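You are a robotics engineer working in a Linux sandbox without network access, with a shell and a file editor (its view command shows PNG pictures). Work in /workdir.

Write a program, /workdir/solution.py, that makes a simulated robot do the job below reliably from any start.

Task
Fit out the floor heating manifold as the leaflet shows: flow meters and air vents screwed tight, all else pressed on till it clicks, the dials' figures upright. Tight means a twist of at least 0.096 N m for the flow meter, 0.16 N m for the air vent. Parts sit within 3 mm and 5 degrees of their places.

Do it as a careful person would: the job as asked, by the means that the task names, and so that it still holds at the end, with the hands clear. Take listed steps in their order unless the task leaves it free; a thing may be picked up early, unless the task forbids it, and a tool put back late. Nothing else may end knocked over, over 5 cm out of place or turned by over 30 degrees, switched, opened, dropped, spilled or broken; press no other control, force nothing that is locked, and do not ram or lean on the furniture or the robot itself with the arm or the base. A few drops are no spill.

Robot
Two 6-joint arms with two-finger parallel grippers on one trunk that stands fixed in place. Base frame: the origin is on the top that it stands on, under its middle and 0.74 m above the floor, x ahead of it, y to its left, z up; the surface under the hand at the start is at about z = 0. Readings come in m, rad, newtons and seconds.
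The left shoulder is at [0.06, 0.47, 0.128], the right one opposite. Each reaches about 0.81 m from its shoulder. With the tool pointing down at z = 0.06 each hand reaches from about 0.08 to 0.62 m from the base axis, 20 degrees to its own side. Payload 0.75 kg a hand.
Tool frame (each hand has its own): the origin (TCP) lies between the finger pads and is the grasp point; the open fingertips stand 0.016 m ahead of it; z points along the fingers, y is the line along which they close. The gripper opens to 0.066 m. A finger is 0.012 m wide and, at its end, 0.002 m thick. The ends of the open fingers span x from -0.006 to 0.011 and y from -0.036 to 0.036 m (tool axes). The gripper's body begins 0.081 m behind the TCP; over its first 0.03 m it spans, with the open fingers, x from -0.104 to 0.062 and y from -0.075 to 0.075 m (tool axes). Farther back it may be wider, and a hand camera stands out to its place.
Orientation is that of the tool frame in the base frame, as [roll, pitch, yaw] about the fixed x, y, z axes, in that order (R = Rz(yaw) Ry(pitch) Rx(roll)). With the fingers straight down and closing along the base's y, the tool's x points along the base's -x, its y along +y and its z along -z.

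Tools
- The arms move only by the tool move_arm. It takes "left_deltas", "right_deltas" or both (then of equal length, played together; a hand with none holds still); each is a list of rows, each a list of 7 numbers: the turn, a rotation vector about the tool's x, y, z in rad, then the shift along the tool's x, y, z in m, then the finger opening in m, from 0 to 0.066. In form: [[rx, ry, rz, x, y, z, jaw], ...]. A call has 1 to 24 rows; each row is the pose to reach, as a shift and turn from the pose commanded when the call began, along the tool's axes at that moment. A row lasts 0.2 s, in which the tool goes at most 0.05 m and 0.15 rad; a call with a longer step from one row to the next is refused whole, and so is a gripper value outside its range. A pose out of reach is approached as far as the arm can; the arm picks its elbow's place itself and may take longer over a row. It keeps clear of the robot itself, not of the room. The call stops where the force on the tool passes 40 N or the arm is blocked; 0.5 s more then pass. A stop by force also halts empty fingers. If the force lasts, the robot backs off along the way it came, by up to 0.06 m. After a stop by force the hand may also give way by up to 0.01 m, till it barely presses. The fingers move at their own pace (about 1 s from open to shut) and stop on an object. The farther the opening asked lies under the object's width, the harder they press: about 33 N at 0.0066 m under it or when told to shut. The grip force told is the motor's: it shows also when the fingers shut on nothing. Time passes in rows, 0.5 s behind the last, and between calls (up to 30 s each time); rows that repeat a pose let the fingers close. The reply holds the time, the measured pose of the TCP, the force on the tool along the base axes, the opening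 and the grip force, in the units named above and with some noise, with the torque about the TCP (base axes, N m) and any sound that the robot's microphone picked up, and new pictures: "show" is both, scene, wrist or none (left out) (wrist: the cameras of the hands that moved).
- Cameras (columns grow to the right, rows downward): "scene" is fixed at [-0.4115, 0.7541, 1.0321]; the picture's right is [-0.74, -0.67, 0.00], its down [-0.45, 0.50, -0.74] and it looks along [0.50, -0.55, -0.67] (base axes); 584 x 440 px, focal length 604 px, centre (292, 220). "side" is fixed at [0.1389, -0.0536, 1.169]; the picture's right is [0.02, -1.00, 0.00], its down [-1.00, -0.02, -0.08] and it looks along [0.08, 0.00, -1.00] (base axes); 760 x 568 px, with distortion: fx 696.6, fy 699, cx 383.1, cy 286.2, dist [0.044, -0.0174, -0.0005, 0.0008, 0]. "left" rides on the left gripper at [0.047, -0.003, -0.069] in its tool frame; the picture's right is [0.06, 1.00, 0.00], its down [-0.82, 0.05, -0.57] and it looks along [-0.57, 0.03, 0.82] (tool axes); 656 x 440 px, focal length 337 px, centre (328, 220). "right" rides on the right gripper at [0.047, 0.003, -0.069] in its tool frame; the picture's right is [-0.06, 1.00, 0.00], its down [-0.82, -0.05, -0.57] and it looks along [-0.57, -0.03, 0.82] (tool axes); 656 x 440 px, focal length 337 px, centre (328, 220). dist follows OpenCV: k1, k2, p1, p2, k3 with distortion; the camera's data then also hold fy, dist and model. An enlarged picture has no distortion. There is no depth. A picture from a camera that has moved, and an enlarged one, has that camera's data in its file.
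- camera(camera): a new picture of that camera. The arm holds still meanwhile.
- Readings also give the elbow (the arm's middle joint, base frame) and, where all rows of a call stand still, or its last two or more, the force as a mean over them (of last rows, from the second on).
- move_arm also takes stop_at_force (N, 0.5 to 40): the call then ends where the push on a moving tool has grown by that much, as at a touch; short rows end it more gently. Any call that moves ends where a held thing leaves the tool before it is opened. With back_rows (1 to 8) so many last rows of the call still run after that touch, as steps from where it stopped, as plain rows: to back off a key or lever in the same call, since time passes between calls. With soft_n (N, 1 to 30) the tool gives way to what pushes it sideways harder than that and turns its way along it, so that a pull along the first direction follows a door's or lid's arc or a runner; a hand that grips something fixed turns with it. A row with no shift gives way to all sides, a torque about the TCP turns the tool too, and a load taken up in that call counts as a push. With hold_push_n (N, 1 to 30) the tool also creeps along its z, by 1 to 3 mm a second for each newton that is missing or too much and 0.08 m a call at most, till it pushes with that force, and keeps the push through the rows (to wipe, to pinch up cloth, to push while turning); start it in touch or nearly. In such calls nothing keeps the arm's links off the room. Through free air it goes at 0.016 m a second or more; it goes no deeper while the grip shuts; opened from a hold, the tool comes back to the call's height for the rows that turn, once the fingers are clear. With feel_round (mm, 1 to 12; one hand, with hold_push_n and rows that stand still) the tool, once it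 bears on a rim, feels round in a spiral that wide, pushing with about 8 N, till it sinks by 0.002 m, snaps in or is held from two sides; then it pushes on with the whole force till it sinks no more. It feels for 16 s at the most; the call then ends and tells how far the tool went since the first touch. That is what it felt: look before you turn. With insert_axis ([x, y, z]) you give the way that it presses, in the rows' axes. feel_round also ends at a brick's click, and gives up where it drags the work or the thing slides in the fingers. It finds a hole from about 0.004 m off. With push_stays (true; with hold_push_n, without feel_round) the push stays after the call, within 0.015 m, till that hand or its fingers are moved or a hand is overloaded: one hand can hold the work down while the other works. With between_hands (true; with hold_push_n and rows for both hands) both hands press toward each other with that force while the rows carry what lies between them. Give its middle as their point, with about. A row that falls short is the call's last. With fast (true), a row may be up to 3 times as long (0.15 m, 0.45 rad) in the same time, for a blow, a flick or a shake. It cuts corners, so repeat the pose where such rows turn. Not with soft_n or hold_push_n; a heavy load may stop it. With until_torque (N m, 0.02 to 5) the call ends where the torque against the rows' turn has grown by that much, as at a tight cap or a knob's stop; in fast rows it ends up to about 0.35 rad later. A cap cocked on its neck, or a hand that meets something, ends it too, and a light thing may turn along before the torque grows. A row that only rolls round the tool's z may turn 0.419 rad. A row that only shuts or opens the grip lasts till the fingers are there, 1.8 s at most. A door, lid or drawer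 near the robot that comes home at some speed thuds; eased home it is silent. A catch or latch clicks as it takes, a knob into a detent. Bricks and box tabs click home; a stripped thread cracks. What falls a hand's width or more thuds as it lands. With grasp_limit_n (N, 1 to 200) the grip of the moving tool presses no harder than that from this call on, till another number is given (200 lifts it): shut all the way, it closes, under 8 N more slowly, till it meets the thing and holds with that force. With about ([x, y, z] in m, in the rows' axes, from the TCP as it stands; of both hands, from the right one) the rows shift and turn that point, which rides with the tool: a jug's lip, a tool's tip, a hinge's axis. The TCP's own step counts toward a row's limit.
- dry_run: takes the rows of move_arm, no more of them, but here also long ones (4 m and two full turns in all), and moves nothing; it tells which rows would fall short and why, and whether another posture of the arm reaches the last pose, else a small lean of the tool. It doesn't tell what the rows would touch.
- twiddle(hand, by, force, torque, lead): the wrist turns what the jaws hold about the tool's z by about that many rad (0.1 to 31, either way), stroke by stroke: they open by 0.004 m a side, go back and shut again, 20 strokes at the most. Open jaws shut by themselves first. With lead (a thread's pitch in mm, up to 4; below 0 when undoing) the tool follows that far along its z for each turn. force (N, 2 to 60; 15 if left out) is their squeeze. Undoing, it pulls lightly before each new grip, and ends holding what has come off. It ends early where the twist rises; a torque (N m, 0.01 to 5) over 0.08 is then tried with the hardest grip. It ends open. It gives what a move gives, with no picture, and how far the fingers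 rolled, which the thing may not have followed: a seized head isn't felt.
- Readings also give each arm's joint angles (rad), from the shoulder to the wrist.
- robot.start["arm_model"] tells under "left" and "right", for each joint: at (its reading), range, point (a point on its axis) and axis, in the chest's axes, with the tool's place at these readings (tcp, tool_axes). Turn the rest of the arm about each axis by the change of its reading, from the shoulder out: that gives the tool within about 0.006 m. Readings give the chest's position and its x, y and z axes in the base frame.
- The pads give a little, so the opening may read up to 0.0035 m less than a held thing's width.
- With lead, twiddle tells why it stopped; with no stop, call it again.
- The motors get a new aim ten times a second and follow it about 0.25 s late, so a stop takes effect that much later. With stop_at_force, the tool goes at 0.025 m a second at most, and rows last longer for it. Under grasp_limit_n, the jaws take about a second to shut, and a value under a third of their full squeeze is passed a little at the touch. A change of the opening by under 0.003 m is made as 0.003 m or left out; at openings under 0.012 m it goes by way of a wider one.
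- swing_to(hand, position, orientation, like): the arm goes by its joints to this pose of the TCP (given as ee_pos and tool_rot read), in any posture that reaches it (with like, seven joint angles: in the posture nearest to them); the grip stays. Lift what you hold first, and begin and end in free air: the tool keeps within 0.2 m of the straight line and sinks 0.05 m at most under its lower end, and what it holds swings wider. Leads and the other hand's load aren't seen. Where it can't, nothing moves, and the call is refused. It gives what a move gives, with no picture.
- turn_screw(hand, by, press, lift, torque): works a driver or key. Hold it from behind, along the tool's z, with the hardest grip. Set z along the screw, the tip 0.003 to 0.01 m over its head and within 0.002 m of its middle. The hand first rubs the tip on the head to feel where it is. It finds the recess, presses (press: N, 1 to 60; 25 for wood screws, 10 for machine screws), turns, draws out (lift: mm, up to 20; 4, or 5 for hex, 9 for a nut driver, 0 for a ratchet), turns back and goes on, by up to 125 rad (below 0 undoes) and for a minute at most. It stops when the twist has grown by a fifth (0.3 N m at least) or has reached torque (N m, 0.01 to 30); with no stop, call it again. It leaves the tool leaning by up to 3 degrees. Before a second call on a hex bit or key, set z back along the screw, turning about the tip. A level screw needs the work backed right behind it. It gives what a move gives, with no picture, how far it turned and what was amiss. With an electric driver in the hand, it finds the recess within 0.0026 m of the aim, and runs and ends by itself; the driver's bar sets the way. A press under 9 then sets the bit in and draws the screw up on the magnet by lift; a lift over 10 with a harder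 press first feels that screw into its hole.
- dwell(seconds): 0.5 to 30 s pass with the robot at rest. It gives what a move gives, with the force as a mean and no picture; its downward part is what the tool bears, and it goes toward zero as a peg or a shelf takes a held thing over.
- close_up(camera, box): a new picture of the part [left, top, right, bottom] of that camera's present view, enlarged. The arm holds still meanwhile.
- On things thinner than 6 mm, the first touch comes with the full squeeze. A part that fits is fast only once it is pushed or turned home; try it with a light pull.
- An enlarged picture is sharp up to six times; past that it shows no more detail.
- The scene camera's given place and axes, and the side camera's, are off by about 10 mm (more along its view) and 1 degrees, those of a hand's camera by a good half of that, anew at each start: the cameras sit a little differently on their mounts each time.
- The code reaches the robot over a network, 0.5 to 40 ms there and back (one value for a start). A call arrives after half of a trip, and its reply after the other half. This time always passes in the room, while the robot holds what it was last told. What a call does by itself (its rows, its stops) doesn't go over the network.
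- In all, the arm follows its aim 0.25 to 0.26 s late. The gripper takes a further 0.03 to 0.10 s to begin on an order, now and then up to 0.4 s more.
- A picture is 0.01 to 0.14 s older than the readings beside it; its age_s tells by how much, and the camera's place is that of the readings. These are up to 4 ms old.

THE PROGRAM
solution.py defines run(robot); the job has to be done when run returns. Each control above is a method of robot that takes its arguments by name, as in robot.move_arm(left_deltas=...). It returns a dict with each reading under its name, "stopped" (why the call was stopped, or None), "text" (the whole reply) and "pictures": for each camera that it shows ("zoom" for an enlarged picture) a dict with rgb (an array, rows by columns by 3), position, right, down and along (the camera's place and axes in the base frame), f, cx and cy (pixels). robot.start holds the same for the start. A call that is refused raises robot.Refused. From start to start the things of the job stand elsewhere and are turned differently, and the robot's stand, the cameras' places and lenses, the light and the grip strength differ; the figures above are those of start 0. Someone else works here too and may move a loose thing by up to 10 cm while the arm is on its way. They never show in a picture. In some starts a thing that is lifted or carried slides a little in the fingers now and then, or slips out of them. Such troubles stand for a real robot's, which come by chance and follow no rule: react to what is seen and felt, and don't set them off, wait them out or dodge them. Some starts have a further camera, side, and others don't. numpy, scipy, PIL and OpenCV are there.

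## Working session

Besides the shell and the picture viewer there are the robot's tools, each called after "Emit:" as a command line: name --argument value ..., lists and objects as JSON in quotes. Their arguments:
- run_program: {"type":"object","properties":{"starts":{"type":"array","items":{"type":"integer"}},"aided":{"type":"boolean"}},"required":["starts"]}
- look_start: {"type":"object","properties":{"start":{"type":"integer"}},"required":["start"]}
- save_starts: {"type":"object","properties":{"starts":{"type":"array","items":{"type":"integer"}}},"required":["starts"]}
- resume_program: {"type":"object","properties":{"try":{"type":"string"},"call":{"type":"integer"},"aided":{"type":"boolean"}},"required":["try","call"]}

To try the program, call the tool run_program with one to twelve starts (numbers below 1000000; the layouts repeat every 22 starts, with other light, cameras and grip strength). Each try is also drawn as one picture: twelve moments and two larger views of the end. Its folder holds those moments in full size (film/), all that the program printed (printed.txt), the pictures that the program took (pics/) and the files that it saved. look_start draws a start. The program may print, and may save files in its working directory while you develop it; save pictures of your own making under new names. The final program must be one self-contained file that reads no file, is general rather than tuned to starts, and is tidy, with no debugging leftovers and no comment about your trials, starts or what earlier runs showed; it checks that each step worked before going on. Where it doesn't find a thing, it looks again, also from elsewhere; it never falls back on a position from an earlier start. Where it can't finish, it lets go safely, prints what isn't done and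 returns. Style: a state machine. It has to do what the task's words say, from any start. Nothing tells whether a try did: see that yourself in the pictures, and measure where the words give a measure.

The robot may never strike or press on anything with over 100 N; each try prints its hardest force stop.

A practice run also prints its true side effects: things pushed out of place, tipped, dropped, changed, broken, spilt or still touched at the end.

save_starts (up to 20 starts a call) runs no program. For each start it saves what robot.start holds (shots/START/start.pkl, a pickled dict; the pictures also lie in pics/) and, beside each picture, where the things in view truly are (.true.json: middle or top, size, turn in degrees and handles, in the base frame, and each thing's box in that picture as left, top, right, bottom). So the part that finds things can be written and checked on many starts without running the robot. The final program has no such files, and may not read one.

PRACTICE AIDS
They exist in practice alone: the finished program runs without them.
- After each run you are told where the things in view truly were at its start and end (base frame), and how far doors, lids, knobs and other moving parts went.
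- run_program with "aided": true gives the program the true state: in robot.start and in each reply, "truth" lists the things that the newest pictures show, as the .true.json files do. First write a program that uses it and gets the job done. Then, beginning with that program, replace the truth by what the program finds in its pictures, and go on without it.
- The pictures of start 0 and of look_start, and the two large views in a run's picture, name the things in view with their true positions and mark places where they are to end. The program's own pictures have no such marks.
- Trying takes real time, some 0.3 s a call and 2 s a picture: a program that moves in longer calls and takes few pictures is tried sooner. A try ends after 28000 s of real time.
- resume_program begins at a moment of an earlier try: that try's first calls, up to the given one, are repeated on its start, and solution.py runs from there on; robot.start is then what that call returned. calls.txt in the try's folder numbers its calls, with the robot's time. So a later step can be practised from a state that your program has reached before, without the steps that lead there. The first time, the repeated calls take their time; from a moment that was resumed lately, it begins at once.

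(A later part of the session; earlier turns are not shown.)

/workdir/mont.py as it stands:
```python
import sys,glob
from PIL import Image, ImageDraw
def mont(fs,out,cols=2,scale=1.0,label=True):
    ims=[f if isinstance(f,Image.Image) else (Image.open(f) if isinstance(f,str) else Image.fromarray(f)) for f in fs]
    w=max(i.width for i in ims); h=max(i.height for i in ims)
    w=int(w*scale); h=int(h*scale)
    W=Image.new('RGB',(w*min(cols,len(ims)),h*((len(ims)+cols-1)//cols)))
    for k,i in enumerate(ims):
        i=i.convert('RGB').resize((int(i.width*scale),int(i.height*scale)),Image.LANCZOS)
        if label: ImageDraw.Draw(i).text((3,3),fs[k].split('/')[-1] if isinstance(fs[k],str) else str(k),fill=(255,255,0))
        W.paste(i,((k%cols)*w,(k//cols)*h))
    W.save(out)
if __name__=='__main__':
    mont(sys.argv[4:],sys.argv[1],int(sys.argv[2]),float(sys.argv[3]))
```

View /workdir/runs/042_start1012/film.png

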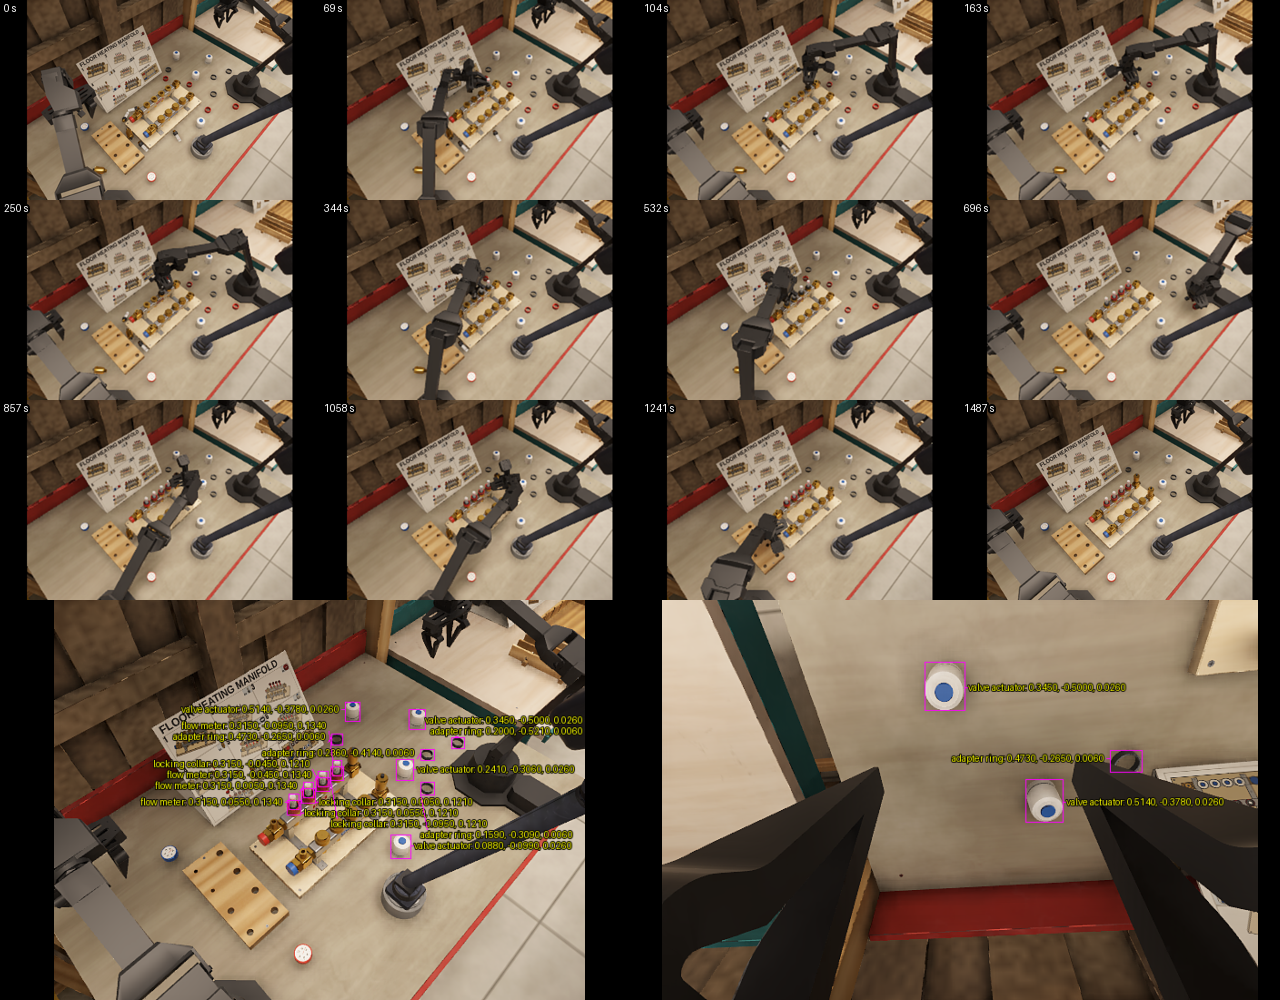

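```bash
cd /workdir && cat src/j_job.py
```

```text
# ---------------------------------------------------------------- the job

class State(enum.Enum):
    """Each state is the method of Job of the same name, which returns the next state."""
    LOCATE = "find the manifold and the leaflet"
    PLAN = "choose the next part"
    SEARCH = "look for a part that is missing"
    APPROACH = "bring the hand over the part"
    SHOVE = "push the part out of a tight place"
    GRASP = "take the part"
    CARRY = "bring the part over its seat"
    SET_DOWN = "lay the part on the table for another grip"
    INSERT = "put the part into its seat"
    PRESS = "press the part till it clicks"
    RELEASE = "let go of the part in its seat"
    SCREW = "screw the part tight"
    CHECK = "look at the part in its seat"
    RECOVER = "get clear after a mishap"
    FINISH = "let go, withdraw and report"
    END = "end"


MOST_STATES, MOST_TRIES, MOST_LOOKS, MOST_SEARCHES, MOST_MISHAPS = 900, 12, 4, 30, 60
# Poses of the left tool from which to look at the manifold: x, y, z in mm, yaw and tilt in degrees.
FIRST_VIEWS = ((-125, 120, 280, -25, 5), (-20, 70, 210, -110, -20), (20, 150, 220, 10, 5), (-70, 140, 270, -40, 0),
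               (-40, 230, 280, -70, 0), (-60, 30, 260, -50, -15), (-150, 40, 260, 0, 10))
# Offsets at which a part is tried on its seat: along the hand, where its camera judges worst, and sideways.
PECKS = np.array([(0, 0), (1.3, 0), (-1.3, 0), (0.6, 1.2), (-0.6, -1.2), (-0.6, 1.2), (0.6, -1.2),
                  (2.6, 0), (-2.6, 0)]) * MM
ENTRY = 3.3 * MM  # how far under the rim a part has to get
FIRM_PUSH, HARDEST_PUSH = 36, 48
THREAD_PITCH, THREAD_TURNS = 1.6 * MM, 2.8
TIGHT_MARGIN = 1.25


class Job:
    def __init__(self, robot):
        self.room = Room(robot)
        self.arm = self.room.arms[0]
        self.pick = self.seat = self.spin = None
        self.spoilt = []
        self.searches = self.mishaps = self.fumbles = 0

    def run(self, state=State.LOCATE):
        for count in itertools.count():
            if state is State.END:
                return
            state = self.step(State.FINISH if count == MOST_STATES else state)

    def step(self, state):
        try:
            return getattr(self, state.name.lower())()
        except Mishap as mishap:
            print(f"Could not {state.value}: {mishap}.")
            self.mishaps += 1
            return State.RECOVER if self.mishaps < MOST_MISHAPS else State.FINISH

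    # -- moves and looks that several states use

    def go(self, arm, q, opening=None):
        """Takes an arm to a posture through free air."""
        held = self.room.held
        if not arm.in_step:
            arm.swing(arm.q)
        load = held and (held.pose(held.kind.shape.hull), 0)
        route = self.room.space(arm).route(q, max(arm.jaw, min(opening or 0, JAW_OPEN)), load)
        if route is None:
            raise Mishap("there is no clear way")
        arm.grip, (path, pace) = opening or arm.grip, route
        arm.follow(path, step=0.045 * pace, spin=(0.135 if held else 0.25) * pace)

    def travel(self, arm, q, opening=None):
        """The same, once the other arm is out of the way."""
        for other in self.room.arms:
            if other is not arm and not other.at_rest:
                self.arm = other
                self.go(other, REST, JAW_OPEN)
        self.arm = arm
        self.go(arm, q, opening)

    def travel_to(self, arm, tool, opening=None):
        q = self.room.space(arm).posture(tool)
        if q is None:
            raise Mishap("a pose is out of reach")
        self.travel(arm, q, opening)

    def look_from(self, arm, q):
        self.travel(arm, q, JAW_OPEN)
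        return self.room.look(arm)

    def look_at_held(self):
        """Checks the hold and finds the part in the fingers. Tells whether it was seen."""
        self.arm.check_hold()
        held, view = self.room.held, self.room.look(self.arm)
        seen = self.room.sight_held(self.arm, view)
        if seen and held.kind in DIALS and (upright := read_dial(view, self.arm.tool @ held.pose)):
            held.pose, held.read = self.arm.tool.inv @ upright, True
        return seen

    def look_at_seat(self):
        """The part as it is best seen in the seat, or None. Unless it clearly sits well, it is seen from more sides."""
        room, seat, views, best = self.room, self.seat, [], None
        top = seat.part.pose((seat.kind.shape.top + 3 * MM) * Z)
        rim = top + seat.kind.shape.radius * np.array([heading(spin) for spin in SPINS[::6]])
        while len(views) < MOST_LOOKS and not (self.sits_well(best) and best.read == (seat.kind in DIALS)):
            vantage = views and room.vantage(top, 0.15, rim, np.ones(len(rim)), views)
            views.append(self.look_from(*vantage) if vantage else room.look(self.arm))
            parts = filter(None, (best, room.sight_seated(self.arm, views[-1], seat)))
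            best = max(parts, key=lambda part: (part.read, part.merit), default=None)
        return best

    def sits_well(self, part):
        """Whether this part is as far in as it should be by now, and square."""
        seat = self.seat
        if not part or not (seat.fast or seat.torque):
            return False
        highest = seat.home + 3 * MM if seat.fast else seat.gate - 1.5 * MM
        return bool(part.pose.p[2] < highest and abs(turn_vector(part.pose.R)[2]) < 3.5 * DEG)

    def tool_for(self, height, offset=0):
        """The tool's pose that has the held part upright over its seat at this height."""
        return self.seat.at(height, self.spin).shifted(offset) @ self.room.held.pose.inv

    @property
    def held_end(self):
        return (self.arm.tool @ self.room.held.pose).p

    @property
    def held_grip(self):
        return Grip(self.room.held.pose.inv, self.arm.width)

    def let_go(self, force=0):
        self.arm.relax(force)
        self.room.held = None
        self.arm.set_grip(max(self.arm.jaw, self.arm.width) + PLAY)
        self.arm.line(backed(self.arm.tool, STAND_OFF))

    def hover(self, offset, rim):
        self.arm.line(self.tool_for(rim + 3 * MM, offset), within=0.5 * MM)

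    def sink(self, offset, rim, floor):
        """Lowers the part past the rim till it bears on something. Gives the height at which it stops."""
        for height in np.arange(rim - 3.5 * MM, floor - 1.5 * MM, -3 * MM):
            self.arm.line(self.tool_for(height, offset), step=4 * MM)
            if self.held_end[2] - height > 2.6 * MM or self.arm.clicked:
                break
        return self.held_end[2]

    def push(self, force):
        """Presses the part straight down from where it is."""
        offset = (self.held_end - self.seat.spot) * (1, 1, 0)
        self.arm.press(self.tool_for(self.held_end[2], offset), self.held_end, force)

    def feel_rim(self, across):
        """The height at which the part stands on the seat's rim, going by the arm's readings, or None if unclear."""
        gate, rims = self.seat.gate, []
        for offset in (5 * MM * across, -5 * MM * across):
            self.hover(offset, gate + 1 * MM)
            rims.append(self.sink(offset, gate, gate - 6 * MM))
            self.arm.line(self.arm.tool.shifted((max(gate - rims[-1], 0) + 4 * MM) * Z))
            if abs(rims[-1] - gate) < 2 * MM:
                return rims[-1]
        return max(rims) if np.ptp(rims) < 1.5 * MM and abs(max(rims) - gate) < 4.5 * MM else None

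    def peck(self, offset, rim):
        """Tries the part on its seat at this offset. Tells whether it went in."""
        self.hover(offset, rim)
        depth = rim - self.sink(offset, rim, rim - self.seat.gate + self.seat.home)
        if 1.2 * MM < depth < ENTRY and not self.arm.clicked:
            self.push(16)
            depth = rim - self.held_end[2]
        if depth < ENTRY and not self.arm.clicked:
            self.arm.line(self.arm.tool.shifted((max(depth, 0) + 3 * MM) * Z))
        return depth >= ENTRY or self.arm.clicked

    def draw_out(self):
        """Lifts the part off its seat, for another try as it is or in a new grip."""
        self.arm.line(self.tool_for(self.seat.mouth + HOVER))
        self.fumbles += 1
        return State.INSERT if self.fumbles < 3 else State.SET_DOWN

    def stroke(self, strokes, point):
        """Grips the part in its seat and turns it once, or till it is tight. Gives the number of spins made."""
        arm, seat, path = self.arm, self.seat, strokes.path
        arm.pinch(seat.kind.width)
        done = 0
        while done < len(path) - 1 and not seat.fast:
            slack = seat.turned < (THREAD_TURNS - 0.9) * TURN
            count = min(9 if slack else 2 if seat.stiff else 5, len(path) - 1 - done)
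            onward = arm.q + path[done + 1:done + count + 1] - path[done]
            arm.follow(onward, spin=strokes.spin, **arm.bearing_down(point, 3))
            done += count
            seat.turned += count * SPINS[1]
            if slack:
                seat.idle_twists += (arm.twist,)
            elif arm.twist - np.median(seat.idle_twists) > TIGHT_MARGIN * seat.torque * math.cos(strokes.lean):
                seat.stiff += 1
            seat.fast = seat.stiff >= 3 and seat.turned > (THREAD_TURNS + 0.3) * TURN
        arm.relax()
        arm.set_grip(seat.kind.width + 1.5 * PLAY)
        return done

    # -- the states

    def locate(self):
        room, views = self.room, []
        for arm in room.arms[::-1]:
            side, anchored = SIDE[arm.hand], 0
            for x, y, z, yaw, tilt in FIRST_VIEWS:
                tool = Pose(np.array([x, y * side, z]) * MM, about_z(yaw * side * DEG) @ DOWN @ about_y(tilt * DEG))
                if anchored < 3 and (q := room.space(arm).nearest_posture(tool)) is not None:
                    view = self.look_from(arm, q)
                    anchored += view.anchored
                    views += [(arm, view)] * view.anchored
            if anchored < 2:
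                print("The manifold was not found.")
                return State.FINISH
        room.leaflet = find_leaflet([view for _, view in views])
        room.wonder()
        for arm, view in views:
            room.scan(arm, view)
        return State.PLAN

    def plan(self):
        seats = [seat for seat in self.room.seats if not seat.done]
        if not seats or any(seat.tries >= MOST_TRIES for seat in seats):
            return State.FINISH
        self.seat = next((seat for seat in seats if seat.stale or seat.filled), None)
        if self.seat:
            return State.CHECK if self.seat.stale else State.SCREW
        floor = BEARABLE if self.searches < 3 else LAST_RESORT
        self.pick = Chooser(self.room, seats[0].kind, self.spoilt, floor).choose()
        return State.APPROACH if self.pick else State.SEARCH

    def search(self):
        room = self.room
        self.searches += 1
        if self.searches > MOST_SEARCHES:
            return State.FINISH
        if self.searches == 1:
            kind = next(seat.kind for seat in room.seats if not seat.done)
            for part in room.loose:
                if part.kind is kind:
                    part.doubt = 10 * MM
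                    room.wonder(part.middle)
        if self.searches % 10 == 3:
            for seat in room.seats:
                seat.stale = seat.tries > 0 and not seat.filled
        if room.interest.sum() < 15:
            room.wonder()
        if vantage := room.next_vantage():
            room.scan(vantage[0], self.look_from(*vantage))
        return State.PLAN

    def approach(self):
        room, pick = self.room, self.pick
        arm, part, planned = pick.arm, pick.part, pick.tool
        self.spoilt.append(dataclasses.replace(pick, part=dataclasses.replace(part)))
        self.travel_to(arm, backed(planned, STAND_OFF), pick.grip.opening + PLAY)
        view = room.look(arm)
        part.doubt = max(part.doubt, 3 * MM)
        room.scan(arm, view)
        if part not in room.loose:
            return State.PLAN
        if part.kind in DIALS and not part.read and (upright := read_dial(view, part.pose)):
            part.pose, part.read = upright, True
            self.spoilt.pop()
            return State.PLAN
        rating = Chooser(room, part.kind).rate_pick(arm, part, pick.grip, pick.spin, -math.inf)
        shift = planned.twist_to(pick.tool)
        if norm(shift[3:]) > 12 * MM or norm(shift[:3]) > 0.4 or rating < min(0, pick.score - 1.5 * MM):
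            return State.PLAN
        return State.GRASP if pick.shove is None else State.SHOVE

    def shove(self):
        pick, arm, part, start = self.pick, self.arm, self.pick.part, self.pick.tool
        arm.set_grip(pick.grip.opening)
        arm.line(backed(start, 20 * MM), within=1 * MM)
        for share in np.linspace(0, 1, 2 + int(norm(pick.shove) / 0.012)):
            arm.line(start.shifted(share * pick.shove), step=6 * MM)
            if norm(start.p + share * pick.shove - arm.tool.p) > 6 * MM:
                break
        part.pose, part.doubt = part.pose.shifted(max(share - 8 * MM / norm(pick.shove), 0) * pick.shove), 15 * MM
        arm.line(backed(arm.tool.shifted(-6 * MM * unit(pick.shove)), STAND_OFF))
        self.room.wonder(part.middle)
        self.room.scan(arm, self.room.look(arm))
        return State.PLAN

    def grasp(self):
        room, pick = self.room, self.pick
        arm, part = pick.arm, pick.part
        if room.space(arm, part).rate([pick.tool], arm.jaw) < GOOD:
            arm.grip = pick.grip.opening
        arm.line(backed(pick.tool, 17 * MM))
        found = room.finder(arm, room.look(arm)).again(part)
        if not found:
            arm.line(backed(pick.tool, STAND_OFF))
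            room.lose(part)
            return State.PLAN
        part.pose = found.pose
        arm.line(backed(pick.tool, 15 * MM), within=(0.5 if pick.relay else 1) * MM)
        arm.line(pick.tool, step=6 * MM)
        if (pick.tool.p - arm.tool.p) @ pick.tool.axis > 4 * MM:
            raise Mishap("the fingers met something")
        room.loose.remove(part)
        room.held = Part(part.kind, arm.tool.inv @ part.pose, read=part.read)
        room.held.pose.p[1] -= room.held.pose(pick.grip.pose(0.01 * Z)[2] * Z)[1]
        room.taken = dataclasses.replace(room.held, doubt=(10 if part.propped else 2) * MM)
        self.searches = self.fumbles = 0
        arm.pinch(pick.grip.width, *(2 * radius * MM for radius, _, _ in part.kind.body if pick.relay))
        arm.line(arm.tool.shifted((2 * LIFT if part.on_seat else LIFT) * Z))
        seen = self.look_at_held()
        if seen:
            self.spoilt.pop()
        return State.CARRY if seen and not pick.relay else State.SET_DOWN

    def carry(self):
        held, arm = self.room.held, self.arm
        if held.kind in DIALS and not held.read:
            return State.SET_DOWN
        spins = (0.0,) if held.read else tuple(SPINS)
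        _, self.spin, self.seat = Chooser(self.room, held.kind).seat_for(arm, self.held_grip, spins)
        if self.seat is None:
            return State.SET_DOWN
        arm.clicked = False
        self.travel_to(arm, self.tool_for(self.seat.mouth + HOVER))
        return State.INSERT if self.look_at_held() else State.SET_DOWN

    def set_down(self):
        room, arm, held, self.seat = self.room, self.arm, self.room.held, None
        room.setbacks[arm, self.pick.grip] += not self.pick.relay
        chooser = Chooser(room, held.kind)
        staged = chooser.stage(arm, self.held_grip) or next(chooser.stagings(arm, self.held_grip), None)
        laid, tool = staged if staged and self.fumbles < 4 else (self.pick.part, self.pick.part.pose @ held.pose.inv)
        end = tool @ held.pose
        self.travel_to(arm, tool.shifted(LIFT * Z))
        self.look_at_held()
        tool = (tool @ held.pose).moved_to(end) @ held.pose.inv
        arm.line(tool.shifted(8 * MM * Z))
        arm.line(tool.shifted(-1.5 * MM * Z), step=4 * MM)
        laid.doubt = 10 * MM
        room.loose.append(laid)
        self.let_go()
        room.scan(arm, room.look(arm))
        return State.PLAN

    def insert(self):
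        seat, arm = self.seat, self.arm
        seat.tries, seat.stale = seat.tries + 1, True
        if seat.mouth > seat.gate:
            arm.line(self.tool_for(seat.mouth + 3 * MM), within=1.2 * MM)
            arm.line(self.tool_for(seat.gate + 8 * MM), step=12 * MM)
        arm.line(self.tool_for(seat.gate + 4 * MM), within=1 * MM)
        if self.look_at_held():
            across = unit(arm.tool.R[:, 1] * (1, 1, 0))
            rim = self.feel_rim(across) if seat.torque else seat.gate
            if rim and any(self.peck(offset, rim) for offset in PECKS @ [np.cross(Z, across), across]):
                if not seat.torque:
                    return State.PRESS
                self.look_at_held()
                if rim - self.held_end[2] > 0.6 * ENTRY:
                    return State.RELEASE
        return self.draw_out()

    def press(self):
        arm, force, limit = self.arm, 18, min(FIRM_PUSH + 4 * (self.seat.tries - 1), HARDEST_PUSH)
        for _ in range(10):
            if not arm.clicked and self.held_end[2] > self.seat.home - 7 * MM:
                self.push(force)
                force += min(12, 1.2 * (limit - norm(arm.force)))
        if not arm.clicked:
            arm.relax()
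        return State.RELEASE if arm.clicked else self.draw_out()

    def release(self):
        seat = self.seat
        seat.filled, seat.fast, seat.turned, seat.stiff = True, False, 0.0, 0
        self.let_go(10)
        seat.fast = self.arm.clicked and not seat.torque
        return State.CHECK

    def screw(self):
        room, seat = self.room, self.seat
        seat.tries, seat.fast, seat.stiff = seat.tries + 1, False, 0
        opening, point = seat.kind.width + 1.5 * PLAY, seat.at(seat.entered + 41 * MM).p
        options = [room.space(arm, seat).strokes(point, opening) for arm in room.arms]
        strokes = max(options, key=lambda option: option.value)
        if not strokes.postures:
            raise Mishap("no hand can turn it")
        arm, limit = strokes.arm, seat.turned + 5 * TURN
        self.travel_to(arm, backed(strokes.tools[0], STAND_OFF), opening)
        room.look(arm)
        while seat.turned < limit and not seat.fast:
            first = strokes.tools[0].shifted(-THREAD_PITCH * np.clip(seat.turned / TURN - 0.5, 0, THREAD_TURNS) * Z)
            if norm((first.p - arm.tool.p) * (1, 1, 0.4)) > 1.3 * MM:
                arm.line(first, within=1 * MM)
            done = self.stroke(strokes, point)
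            if not seat.fast:
                arm.follow(arm.q + strokes.path[done - 1::-1] - strokes.path[done], spin=strokes.spin)
        arm.line(backed(arm.tool, STAND_OFF))
        return State.CHECK

    def check(self):
        room, seat = self.room, self.seat
        room.loose = [part for part in room.loose if norm(part.middle - seat.part.middle) > 25 * MM]
        seat.stale = False
        part = self.look_at_seat()
        threaded = bool(part) and (0 < seat.turned < 4 * TURN or seat.stiff > 0)
        seat.filled, seat.done = self.sits_well(part) or threaded, self.sits_well(part) and seat.fast
        if not part:
            room.wonder(seat.spot)
        elif not seat.filled:
            part.pose = seat.at(part.pose.p[2], turn_vector(part.pose.R)[2])
            room.loose.append(part)
        return State.PLAN

    def recover(self):
        room, arm, held, seat = self.room, self.arm, self.room.held, self.seat
        at_seat = held and seat and norm(self.held_end - seat.at(seat.gate).p) < seat.mouth - seat.gate + 2 * HOVER
        if at_seat and (arm.clicked or not arm.holding):
            return State.RELEASE
        if held and arm.holding:
            self.fumbles += 1
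            with contextlib.suppress(Mishap):
                arm.line(arm.tool.shifted((seat.mouth + HOVER - self.held_end[2] if at_seat else 2 * HOVER) * Z))
            return State.CARRY if self.look_at_held() and self.fumbles < 3 and not self.pick.relay else State.SET_DOWN
        if held:
            room.wonder(self.held_end)
        room.held = None
        with contextlib.suppress(Mishap):
            arm.set_grip(arm.grip or max(arm.jaw, arm.width) + PLAY)
            arm.line(backed(arm.tool, STAND_OFF if arm.tool.p[2] < 0.18 else 0))
        if seat and seat.filled and not seat.done:
            return State.CHECK
        room.scan(arm, room.look(arm))
        return State.PLAN

    def finish(self):
        if self.room.held and self.arm.holding:
            with contextlib.suppress(Mishap):
                self.set_down()
        for arm in sorted(self.room.arms, key=lambda arm: arm is not self.arm):
            with contextlib.suppress(Mishap):
                self.go(arm, REST, None if arm.holding else JAW_OPEN)
        undone = [seat.name for seat in self.room.seats if not seat.done]
        print("Not done: " + ", ".join(undone) if undone else "The manifold is fitted out.")
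        return State.END


def run(robot):
    Job(robot).run()
```

```bash
cd /workdir && ls runs/042_start1012; head -5 runs/042_start1012/calls.txt | cut -c1-300; wc -l runs/042_start1012/calls.txt; grep -n twiddle runs/042_start1012/calls.txt | cut -c1-250
```

```text
calls.txt
film
film.png
pics
printed.txt
solution.py
1 1.0 s swing_to
2 2.5 s move_arm
3 3.3 s swing_to
4 5.7 s move_arm
5 6.4 s move_arm
1111 runs/042_start1012/calls.txt
```

```bash
cd /workdir && cat harness.py h_cap.py sm.sh; cat off.py
```

```text
# ================= development harness (not part of the final program)
import os as _os, pickle as _pk, time as _time, sys as _sys, traceback as _tb, json as _json
np.set_printoptions(precision=1, suppress=True, linewidth=200)
_S = {'clock': 0, 'calls': 0, 'n': 0, 'log': []}
def say(*a): print('%.0f #%d' % (_S['clock'], _S['calls']), *a, file=open('dev.txt', 'a'))
def _tw(t): return t * np.r_[[1 / DEG] * 3, [1e3] * 3]
class _Robot:
    def __init__(s, r): s.__dict__.update(r=r, start=r.start, Refused=r.Refused)
    def __getattr__(s, name):
        if name.startswith('__'): raise AttributeError(name)
        def f(**k):
            _S['calls'] += 1
            try: r = getattr(s.r, name)(**k)
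            except s.Refused: _S['calls'] -= 1; raise
            _S['clock'] = r.get('clock', _S['clock'])
            extra = [l for l in r['text'].split('\n') if l and not l.startswith(('clock', 'left_', 'right_', 'left joints allow', 'right joints allow', 'chest', 'stops so', 'taken', 'truth'))]
            if extra and name not in ('camera', 'close_up'): say('      !', name, str(extra)[:420])
            return r
        return f
def _wrap(cls, name, after):
    old = getattr(cls, name)
    def new(s, *a, **k):
        t = _time.process_time(); r = old(s, *a, **k); _S['t' + name] = _S.get('t' + name, 0) + _time.process_time() - t
        after(s, r, *a, **k); return r
    setattr(cls, name, new)
_COL = [(255,0,255),(0,255,0),(255,255,0),(0,255,255),(255,0,0),(0,0,255),(255,0,0)]
def _keep(view, tag, *E):
    im = view.rgb.copy()
    for e in E:
        e, px, n = view.trace(e)
        for p, m in zip(px, e.material): cv2.circle(im, tuple((p * 16).round().astype(int).tolist()), 12, _COL[m], -1, cv2.LINE_AA, 4)
    cv2.imwrite('o%04d_%s.jpg' % (_S['calls'], tag), im[..., ::-1], [1, 88])
def _desc(p): return '%s %s tilt %.0f d%.1f' % (p.kind.name, (p.middle * 1e3).round(), np.arccos(np.clip(p.pose.axis[2], -1, 1)) / DEG, p.doubt * 1e3)
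_old_absorb = Calibration.absorb
def _absorb(s, at, pivot, fit): _S['fit'] = '%.2f %d %s' % (fit.share, fit.count, _tw(Pose(pivot).twist_to(fit.pose @ Pose(pivot)))); _old_absorb(s, at, pivot, fit)
Calibration.absorb = _absorb
def _look(s, v, arm):
    say('    look', arm.hand[0], _S['fit'] if v.anchored else 'free'); _S['view'] = v
    _pk.dump(dict(rgb=v.rgb, f=v.f, centre=v.centre, cam=(v.camera.p, v.camera.R), tool=(arm.tool.p, arm.tool.R), jaw=arm.jaw, hand=arm.hand, q=arm.q, bench=s.calibration.state[:4].copy(), leaflet=(s.leaflet.p, s.leaflet.R), state=_S.get('state'),
                  held=s.held and (s.held.kind.name, s.held.pose.p, s.held.pose.R), seats=[(t.filled, t.done) for t in s.seats], loose=[(p.kind.name, p.pose.p, p.pose.R, p.doubt) for p in s.loose], other=[a.q for a in s.arms]), open('v%04d.pk' % _S['calls'], 'wb'))
_wrap(Room, 'look', _look)
def _scan(s, r, arm, view):
    _keep(view, 'scan', *[p.kind.shape.edges(p.pose, view.camera.p) for p in s.loose]); now = {id(p): _desc(p) for p in s.loose}; was = _S.get('known', {})
    say('    scan missing', [s.missing(k) for k in KINDS], 'interest %.0f' % s.interest.sum(), '+', [d for i, d in now.items() if i not in was], '-', [d for i, d in was.items() if i not in now]); _S['known'] = now; _S.setdefault('refs', []).extend(s.loose)
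_wrap(Room, 'scan', _scan)
_old_locate = View.locate
def _locate(s, *a, **k): _S['first'] = _S.get('prev'); _S['prev'] = _S.get('last'); f = _S['last'] = _old_locate(s, *a, **k); return f
View.locate = _locate
def _held(s, r, arm, view):
    H = s.held.pose; say('    held', r, '%.2f/%.2f/%.2f %d' % (_S['first'].share, _S['prev'].share, _S['last'].share, _S['last'].count), 'slid', _tw((arm.tool @ H).twist_to(_S['last'].pose)), 'mid', s.held.middle * 1e3, 'lean %.1f %.1f' % (np.arctan2(H.axis[0], -H.axis[2]) / DEG, np.arcsin(H.axis[1]) / DEG), 'jaw %.1f' % (arm.jaw * 1e3))
    _keep(view, 'held', s.held.kind.shape.edges(arm.tool @ H, view.camera.p))
_wrap(Room, 'sight_held', _held)
def _seated(s, r, arm, view, seat):
    f = _S['last']; say('    seated', seat.name, r is not None, '%.2f %d' % (r.merit if r else f.share, f.count), _tw(seat.at(seat.home).twist_to(r.pose if r else f.pose)), 'search %.2f' % f.share); _keep(view, 'seated', seat.kind.shape.edges(f.pose, view.camera.p))
_wrap(Room, 'sight_seated', _seated)
def _choose(s, p):
    say('  pick', p and (p.arm.hand, _desc(p.part), 'lean %.0f' % (np.arctan2(-p.grip.pose.axis[0], -p.grip.pose.axis[2]) / DEG) + " w%.0f %s" % (p.grip.width * 1e3, "relay" if p.relay else "" if p.shove is None else "SHOVE %s" % (p.shove * 1e3)), 'spin %.0f' % (p.spin / DEG), 'score %.1f' % (p.score * 1e3)))
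_wrap(Chooser, 'choose', _choose)
def _line(s, r, goal, *a, **k):
    if _S.get('state') in ('GRASP', 'SET_DOWN', 'SHOVE') and k.get('step'): say('      line z %.1f' % (goal.p[2] * 1e3), _tw(goal.twist_to(s.tool))[3:], 'F', s.force)
_wrap(Arm, 'line', _line)
_wrap(Arm, 'press', lambda s, r, tool, point, force: say('      press %.0f' % force, 'z %.1f' % (point[2] * 1e3), _tw(tool.twist_to(s.tool)), 'F', s.force))
def _follow(s, r, path, *a, **k):
    if 'lead' in k: say('      turn %.0f twist %.2f z %.1f jaw %.1f' % (len(path) * 10, s.twist, s.tool.p[2] * 1e3, s.jaw * 1e3), 'F', s.force, 'T', np.array(_S['reply'][s.hand + '_ft_torque']) * 100)
_wrap(Arm, 'follow', _follow)
_wrap(Space, 'strokes', lambda s, r, *a: say('    strokes', s.arm.hand, 'lean %.0f angle %.0f' % (r.lean / DEG, r.angle / DEG)))
_wrap(Room, 'next_vantage', lambda *a, **k: None)
_wrap(Space, 'route', lambda s, r, *a, **k: r and r[1] < 1 and say('    route pace', r[1], len(r[0])))
class _Pickler(_pk.Pickler):
    def persistent_id(s, o):
        if isinstance(o, _Robot): return 'robot'
        if isinstance(o, Kind): return o.name
        if isinstance(o, State): return 'S:' + o.name
    def reducer_override(s, o):
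        if isinstance(o, type) and globals().get(o.__name__) is o and o.__module__ == __name__: return eval, ('__import__("builtins")._G[%r]' % o.__name__,)
        return NotImplemented
class _Unpickler(_pk.Unpickler):
    def persistent_load(s, i): return _S['robot'] if i == 'robot' else State[i[2:]] if i[:2] == 'S:' else next(k for k in KINDS if k.name == i)
import builtins as _b; _b._G = globals()
_old_step = Job.step
def _step(s, state):
    _S['state'] = state.name; say(state.name, s.seat.name if s.seat and state.name in ('INSERT', 'SCREW') else '')
    with open('j%04d.pk' % _S['calls'], 'wb') as f: _Pickler(f).dump((s, state, _S['calls']))
    r = _old_step(s, state)
    return _HOOK(s, state, r)
Job.step = _step
def _HOOK(job, state, nxt): return nxt
_RESUME = None
def run(robot):
    R = _S['robot'] = _Robot(robot)
    try:
        if _RESUME:
            job, state, _S['calls'] = _Unpickler(open(_RESUME, 'rb')).load(); R.start = _pk.load(open(_os.path.dirname(_RESUME) + '/start.pk', 'rb'))
        else:
            job, state = Job(R), State.LOCATE
        _pk.dump(R.start, open('start.pk', 'wb'))
        job.run(state)
    except Exception:
        say(_tb.format_exc()); print('crashed')
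    say({k: round(v) for k, v in _S.items() if k[0] == 't'}, 'cpu', round(_time.process_time()))
_old_take = Arm.take
def _take(s, reply):
    _old_take(s, reply); _S['reply'] = reply
Arm.take = _take
_old_send = Arm.send
def _send(s, aims, **o):
    try: _old_send(s, aims, **o)
    finally:
        with open('moves.pk', 'ab') as f: _pk.dump((_S['calls'], _S.get('state'), s.hand, np.array(aims), s.q, s.force, np.array(_S['reply'][s.hand + '_ft_torque']), s.jaw, _S['clock']), f)
Arm.send = _send

_wrap(Job, 'sink', lambda s, r, offset, rim, floor: say('      sink off', offset[:2] * 1e3, 'rim %+.1f depth %.1f' % ((rim - s.seat.gate) * 1e3, (rim - r) * 1e3), 'at', (s.held_end - s.seat.spot)[:2] * 1e3, 'F', s.arm.force))
_old_read = read_dial
def read_dial(view, pose):
    r = _old_read(view, pose); say('    dial', r and '%.1f' % (np.arctan2(r.R[1, 0], r.R[0, 0]) / DEG)); return r
def _HOOK(job,state,nxt):
    if job.mishaps>14 or _S['clock']>3400: return State.FINISH if state is not State.FINISH and nxt is not State.END else nxt
    return nxt
#!/bin/bash
# summary of mishaps and sounds per start
for d in runs/$1_start*; do echo "== $d $(grep -c ' INSERT' $d/dev.txt) ins $(grep -c ' SET_DOWN' $d/dev.txt) set $(grep -c ' SEARCH' $d/dev.txt) srch $(grep -c ' SCREW' $d/dev.txt) scr $(grep -c ' APPROACH' $d/dev.txt) appr $(grep -c 'sink off' $d/dev.txt) sinks $(grep -c 'heard: snap' $d/dev.txt) snaps $(grep -c 'look [lr] free' $d/dev.txt) free"; grep "!!\|heard:.*pop\|thud\|crack\|Traceback\|seated.*False" $d/dev.txt | cut -c1-${2:-150} | head -${3:-12}; done
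# offline: load a job checkpoint with the present source
import glob as _g, pickle, time, json, sys, os
exec(compile(''.join(open(f).read() for f in sorted(_g.glob('/workdir/'+os.environ.get('SRC','src')+'/*.py')))+open('/workdir/harness.py').read(),'all_src','exec'))
from mont import mont
def say(*a): print(*a)
class _Fake:
    Refused=KeyError
def load(path):
    f=_Fake(); f.start=pickle.load(open(os.path.dirname(path)+'/start.pk','rb')); _S['robot']=_Robot(f)
    return _Unpickler(open(path,'rb')).load()[0]
def loadview(path):
    d=pickle.load(open(path,'rb'))
    v=View(dict(rgb=d['rgb'],f=d['f'],cx=d['centre'][0]+.5,cy=d['centre'][1]+.5),Pose(*d['cam'])); T=Pose(*d['tool'])
    for k in finger_hulls(d['jaw']): v.hide(T(k),3)
    return v,d
COL={'dark':(255,0,255),'red':(0,255,0),'blue':(255,255,0),'brass':(0,255,255),'white':(255,0,0),'wood':(0,0,255),'bright':(255,0,0)}
def draw(v,E,s=1,im=None):
    if im is None: im=cv2.resize(v.rgb,None,fx=s,fy=s,interpolation=cv2.INTER_CUBIC)
    E,px,n=v.trace(E)
    for p,m in zip(px,E.material): cv2.circle(im,tuple(((p+.5)*s*16-8).round().astype(int).tolist()),14,COL.get(MATERIALS[m],(255,128,0)),-1,cv2.LINE_AA,4)
    return im
```

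```bash
cd /workdir && ls runs/042_start1012/pics | grep png | sort -n | tail -75 | tr '\n' ' '; echo; awk '{print $1,$2,$4}' runs/042_start1012/calls.txt | grep -n camera | tail -60 | tr '\n' ';'
```

```text
594_left.png 597_left.png 605_left.png 619_left.png 622_left.png 626_left.png 635_left.png 638_left.png 642_left.png 718_left.png 787_left.png 852_left.png 859_left.png 861_left.png 865_left.png 870_right.png 873_right.png 876_right.png 879_right.png 887_right.png 890_right.png 896_right.png 912_right.png 917_right.png 920_right.png 960_right.png 965_left.png 968_left.png 972_left.png 975_left.png 978_left.png 986_left.png 989_left.png 996_left.png 1000_right.png 1003_right.png 1010_right.png 1013_right.png 1016_right.png 1020_right.png 1024_right.png 1028_right.png 1035_right.png 1037_right.png 1040_right.png 1043_right.png 1046_right.png 1049_right.png 1052_right.png 1058_right.png 1061_right.png 1066_right.png 1070_right.png 1074_right.png 1079_right.png 1086_right.png 1088_right.png 1091_right.png 1094_right.png 1097_right.png 1100_right.png 1107_right.png 1110_right.png 1113_right.png 1121_right.png 1124_right.png 1127_right.png 1130_right.png 1133_right.png 1136_right.png 1143_right.png 1148_right.png 1154_right.png 1167_right.png 1172_right.png 
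812:812 1120.5 camera;815:815 1123.4 camera;818:818 1127.6 camera;821:821 1130.6 camera;829:829 1138.6 camera;832:832 1142.0 camera;838:838 1147.6 camera;854:854 1166.1 camera;859:859 1171.2 camera;862:862 1175.5 camera;901:901 1233.3 camera;905:905 1241.9 camera;908:908 1247.8 camera;912:912 1252.2 camera;915:915 1261.2 camera;918:918 1266.9 camera;926:926 1275.1 camera;929:929 1281.2 camera;936:936 1287.8 camera;940:940 1299.2 camera;943:943 1302.4 camera;949:949 1307.9 camera;952:952 1313.8 camera;955:955 1315.8 camera;959:959 1318.6 camera;963:963 1321.5 camera;967:967 1328.9 camera;974:974 1335.5 camera;976:976 1337.7 camera;979:979 1341.1 camera;982:982 1343.8 camera;985:985 1346.4 camera;988:988 1350.6 camera;991:991 1354.3 camera;997:997 1359.8 camera;1000:1000 1365.7 camera;1005:1005 1370.1 camera;1009:1009 1373.0 camera;1013:1013 1375.8 camera;1017:1017 1383.9 camera;1024:1024 1390.7 camera;1026:1026 1391.7 camera;1029:1029 1395.4 camera;1032:1032 1398.3 camera;1035:1035 1401.9 camera;1038:1038 1405.5 camera;1045:1045 1412.7 camera;1048:1048 1415.0 camera;1051:1051 1417.2 camera;1059:1059 1426.1 camera;1062:1062 1428.3 camera;1065:1065 1431.5 camera;1068:1068 1434.3 camera;1071:1071 1439.4 camera;1074:1074 1441.7 camera;1081:1081 1448.3 camera;1085:1085 1457.5 camera;1091:1091 1463.7 camera;1104:1104 1478.0 camera;1109:1109 1482.6 camera;
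```

```bash
cd /workdir && P=runs/042_start1012/pics && python3 mont.py v/a.png 4 0.6 $P/859_left.png $P/865_left.png $P/870_right.png $P/873_right.png $P/876_right.png $P/879_right.png $P/887_right.png $P/890_right.png $P/896_right.png $P/912_right.png $P/917_right.png $P/920_right.png $P/960_right.png $P/965_left.png $P/968_left.png $P/972_left.png  $P/975_left.png $P/978_left.png $P/986_left.png $P/989_left.png $P/996_left.png $P/1000_right.png $P/1003_right.png $P/1010_right.png; ls $P | grep png | sort -n | head -100 | tail -50 | tr '\n' ' '
```

```text
428_left.png 432_right.png 435_right.png 443_right.png 447_right.png 454_right.png 469_right.png 472_right.png 476_right.png 485_right.png 488_right.png 494_right.png 511_right.png 514_right.png 517_right.png 524_right.png 527_right.png 535_right.png 550_right.png 553_right.png 556_right.png 560_right.png 564_right.png 570_right.png 573_right.png 580_right.png 584_left.png 587_left.png 594_left.png 597_left.png 605_left.png 619_left.png 622_left.png 626_left.png 635_left.png 638_left.png 642_left.png 718_left.png 787_left.png 852_left.png 859_left.png 861_left.png 865_left.png 870_right.png 873_right.png 876_right.png 879_right.png 887_right.png 890_right.png 896_right.png 
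```

View /workdir/v/a.png

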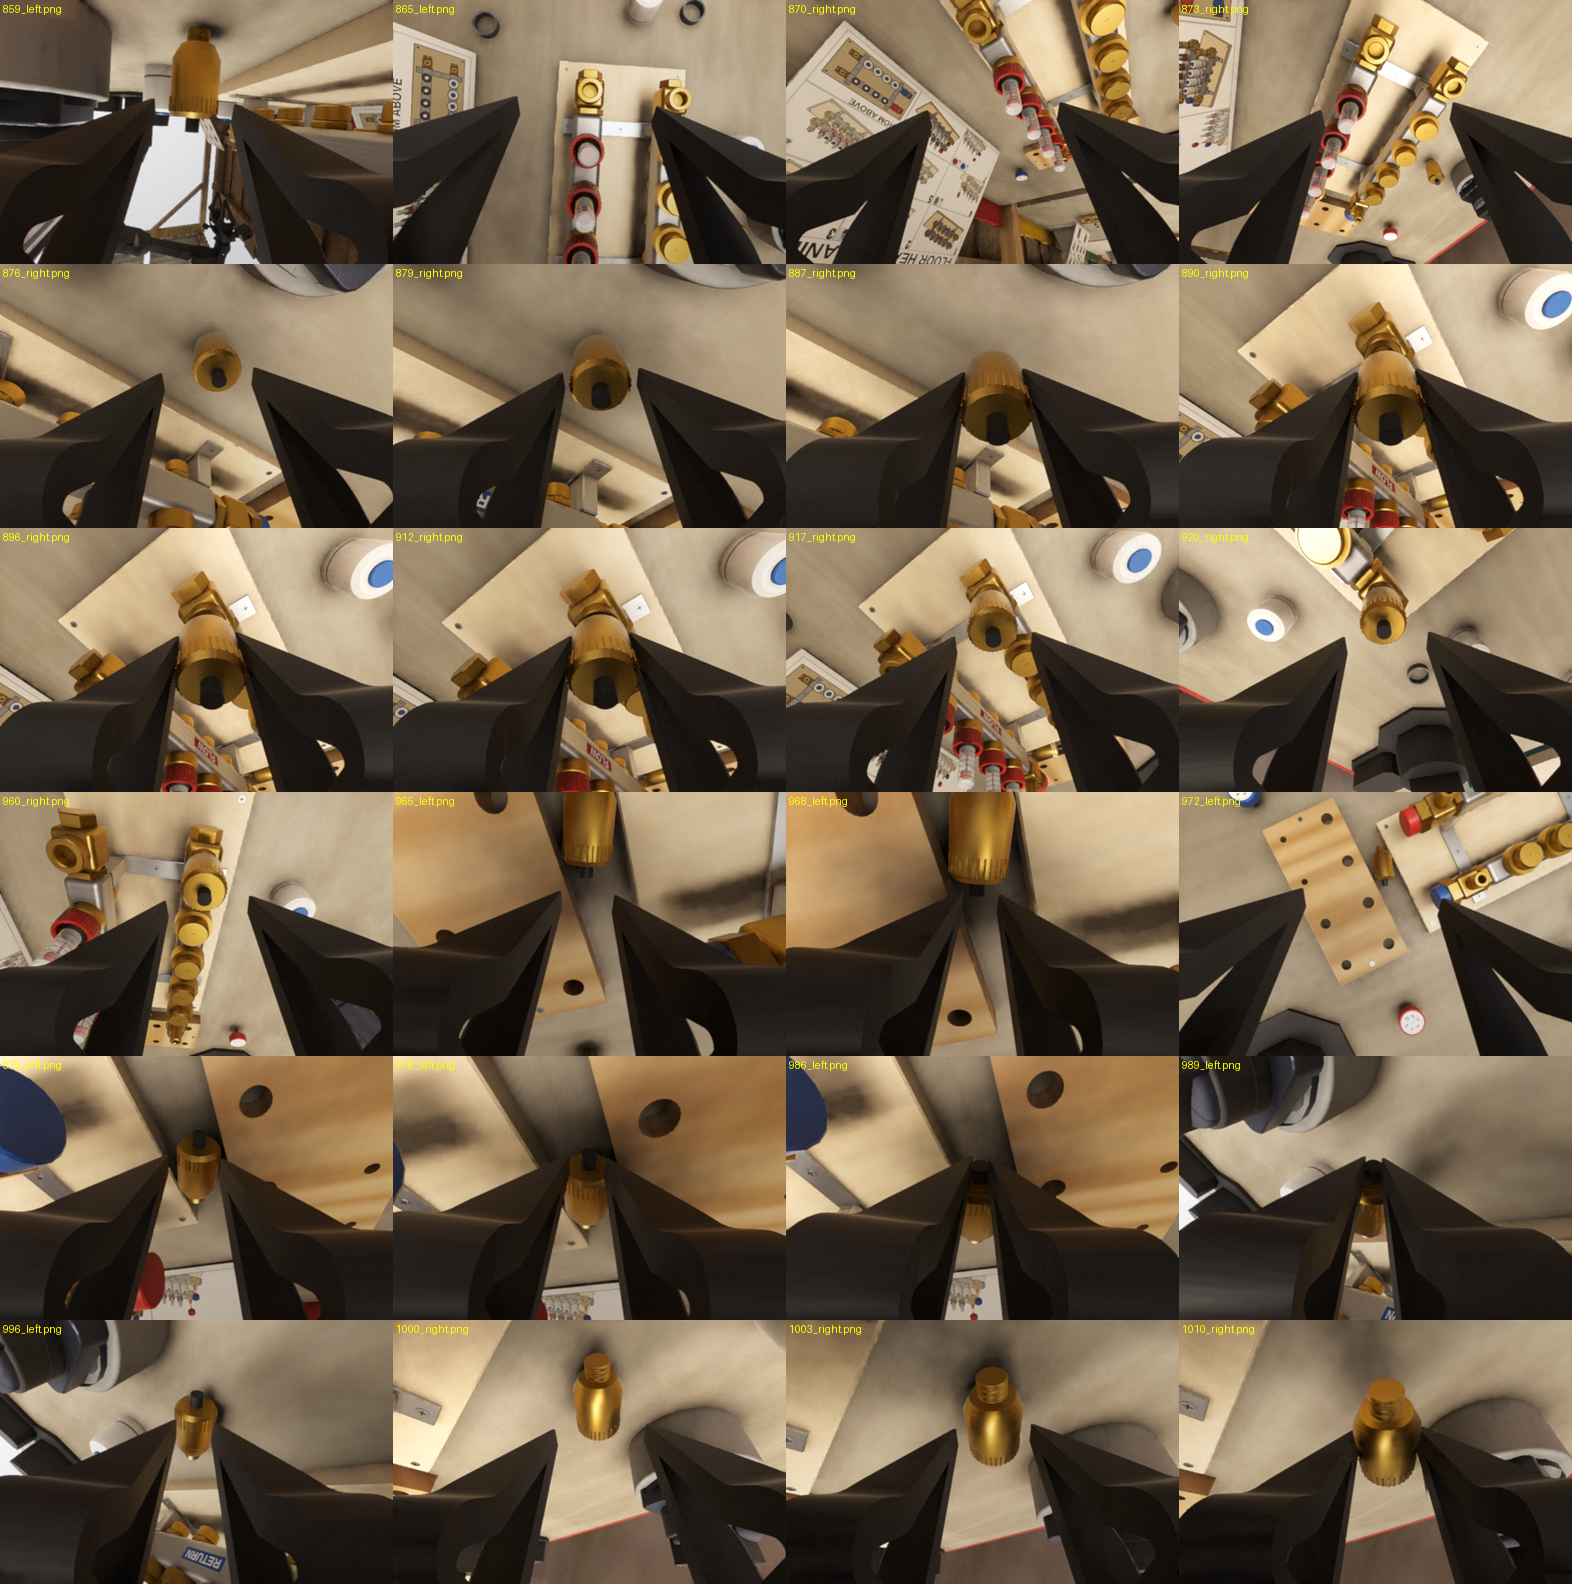

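```bash
cd /workdir && P=runs/042_start1012/pics && python3 mont.py v/a.png 4 0.6 $P/584_left.png $P/587_left.png $P/594_left.png $P/597_left.png $P/605_left.png $P/619_left.png $P/622_left.png $P/626_left.png $P/635_left.png $P/638_left.png $P/642_left.png $P/718_left.png $P/787_left.png $P/852_left.png $P/859_left.png $P/861_left.png; python3 mont.py v/b.png 5 0.48 $(ls $P | grep png | sort -n | tail -38 | sed "s|^|$P/|")
```

```text
(no output)
```

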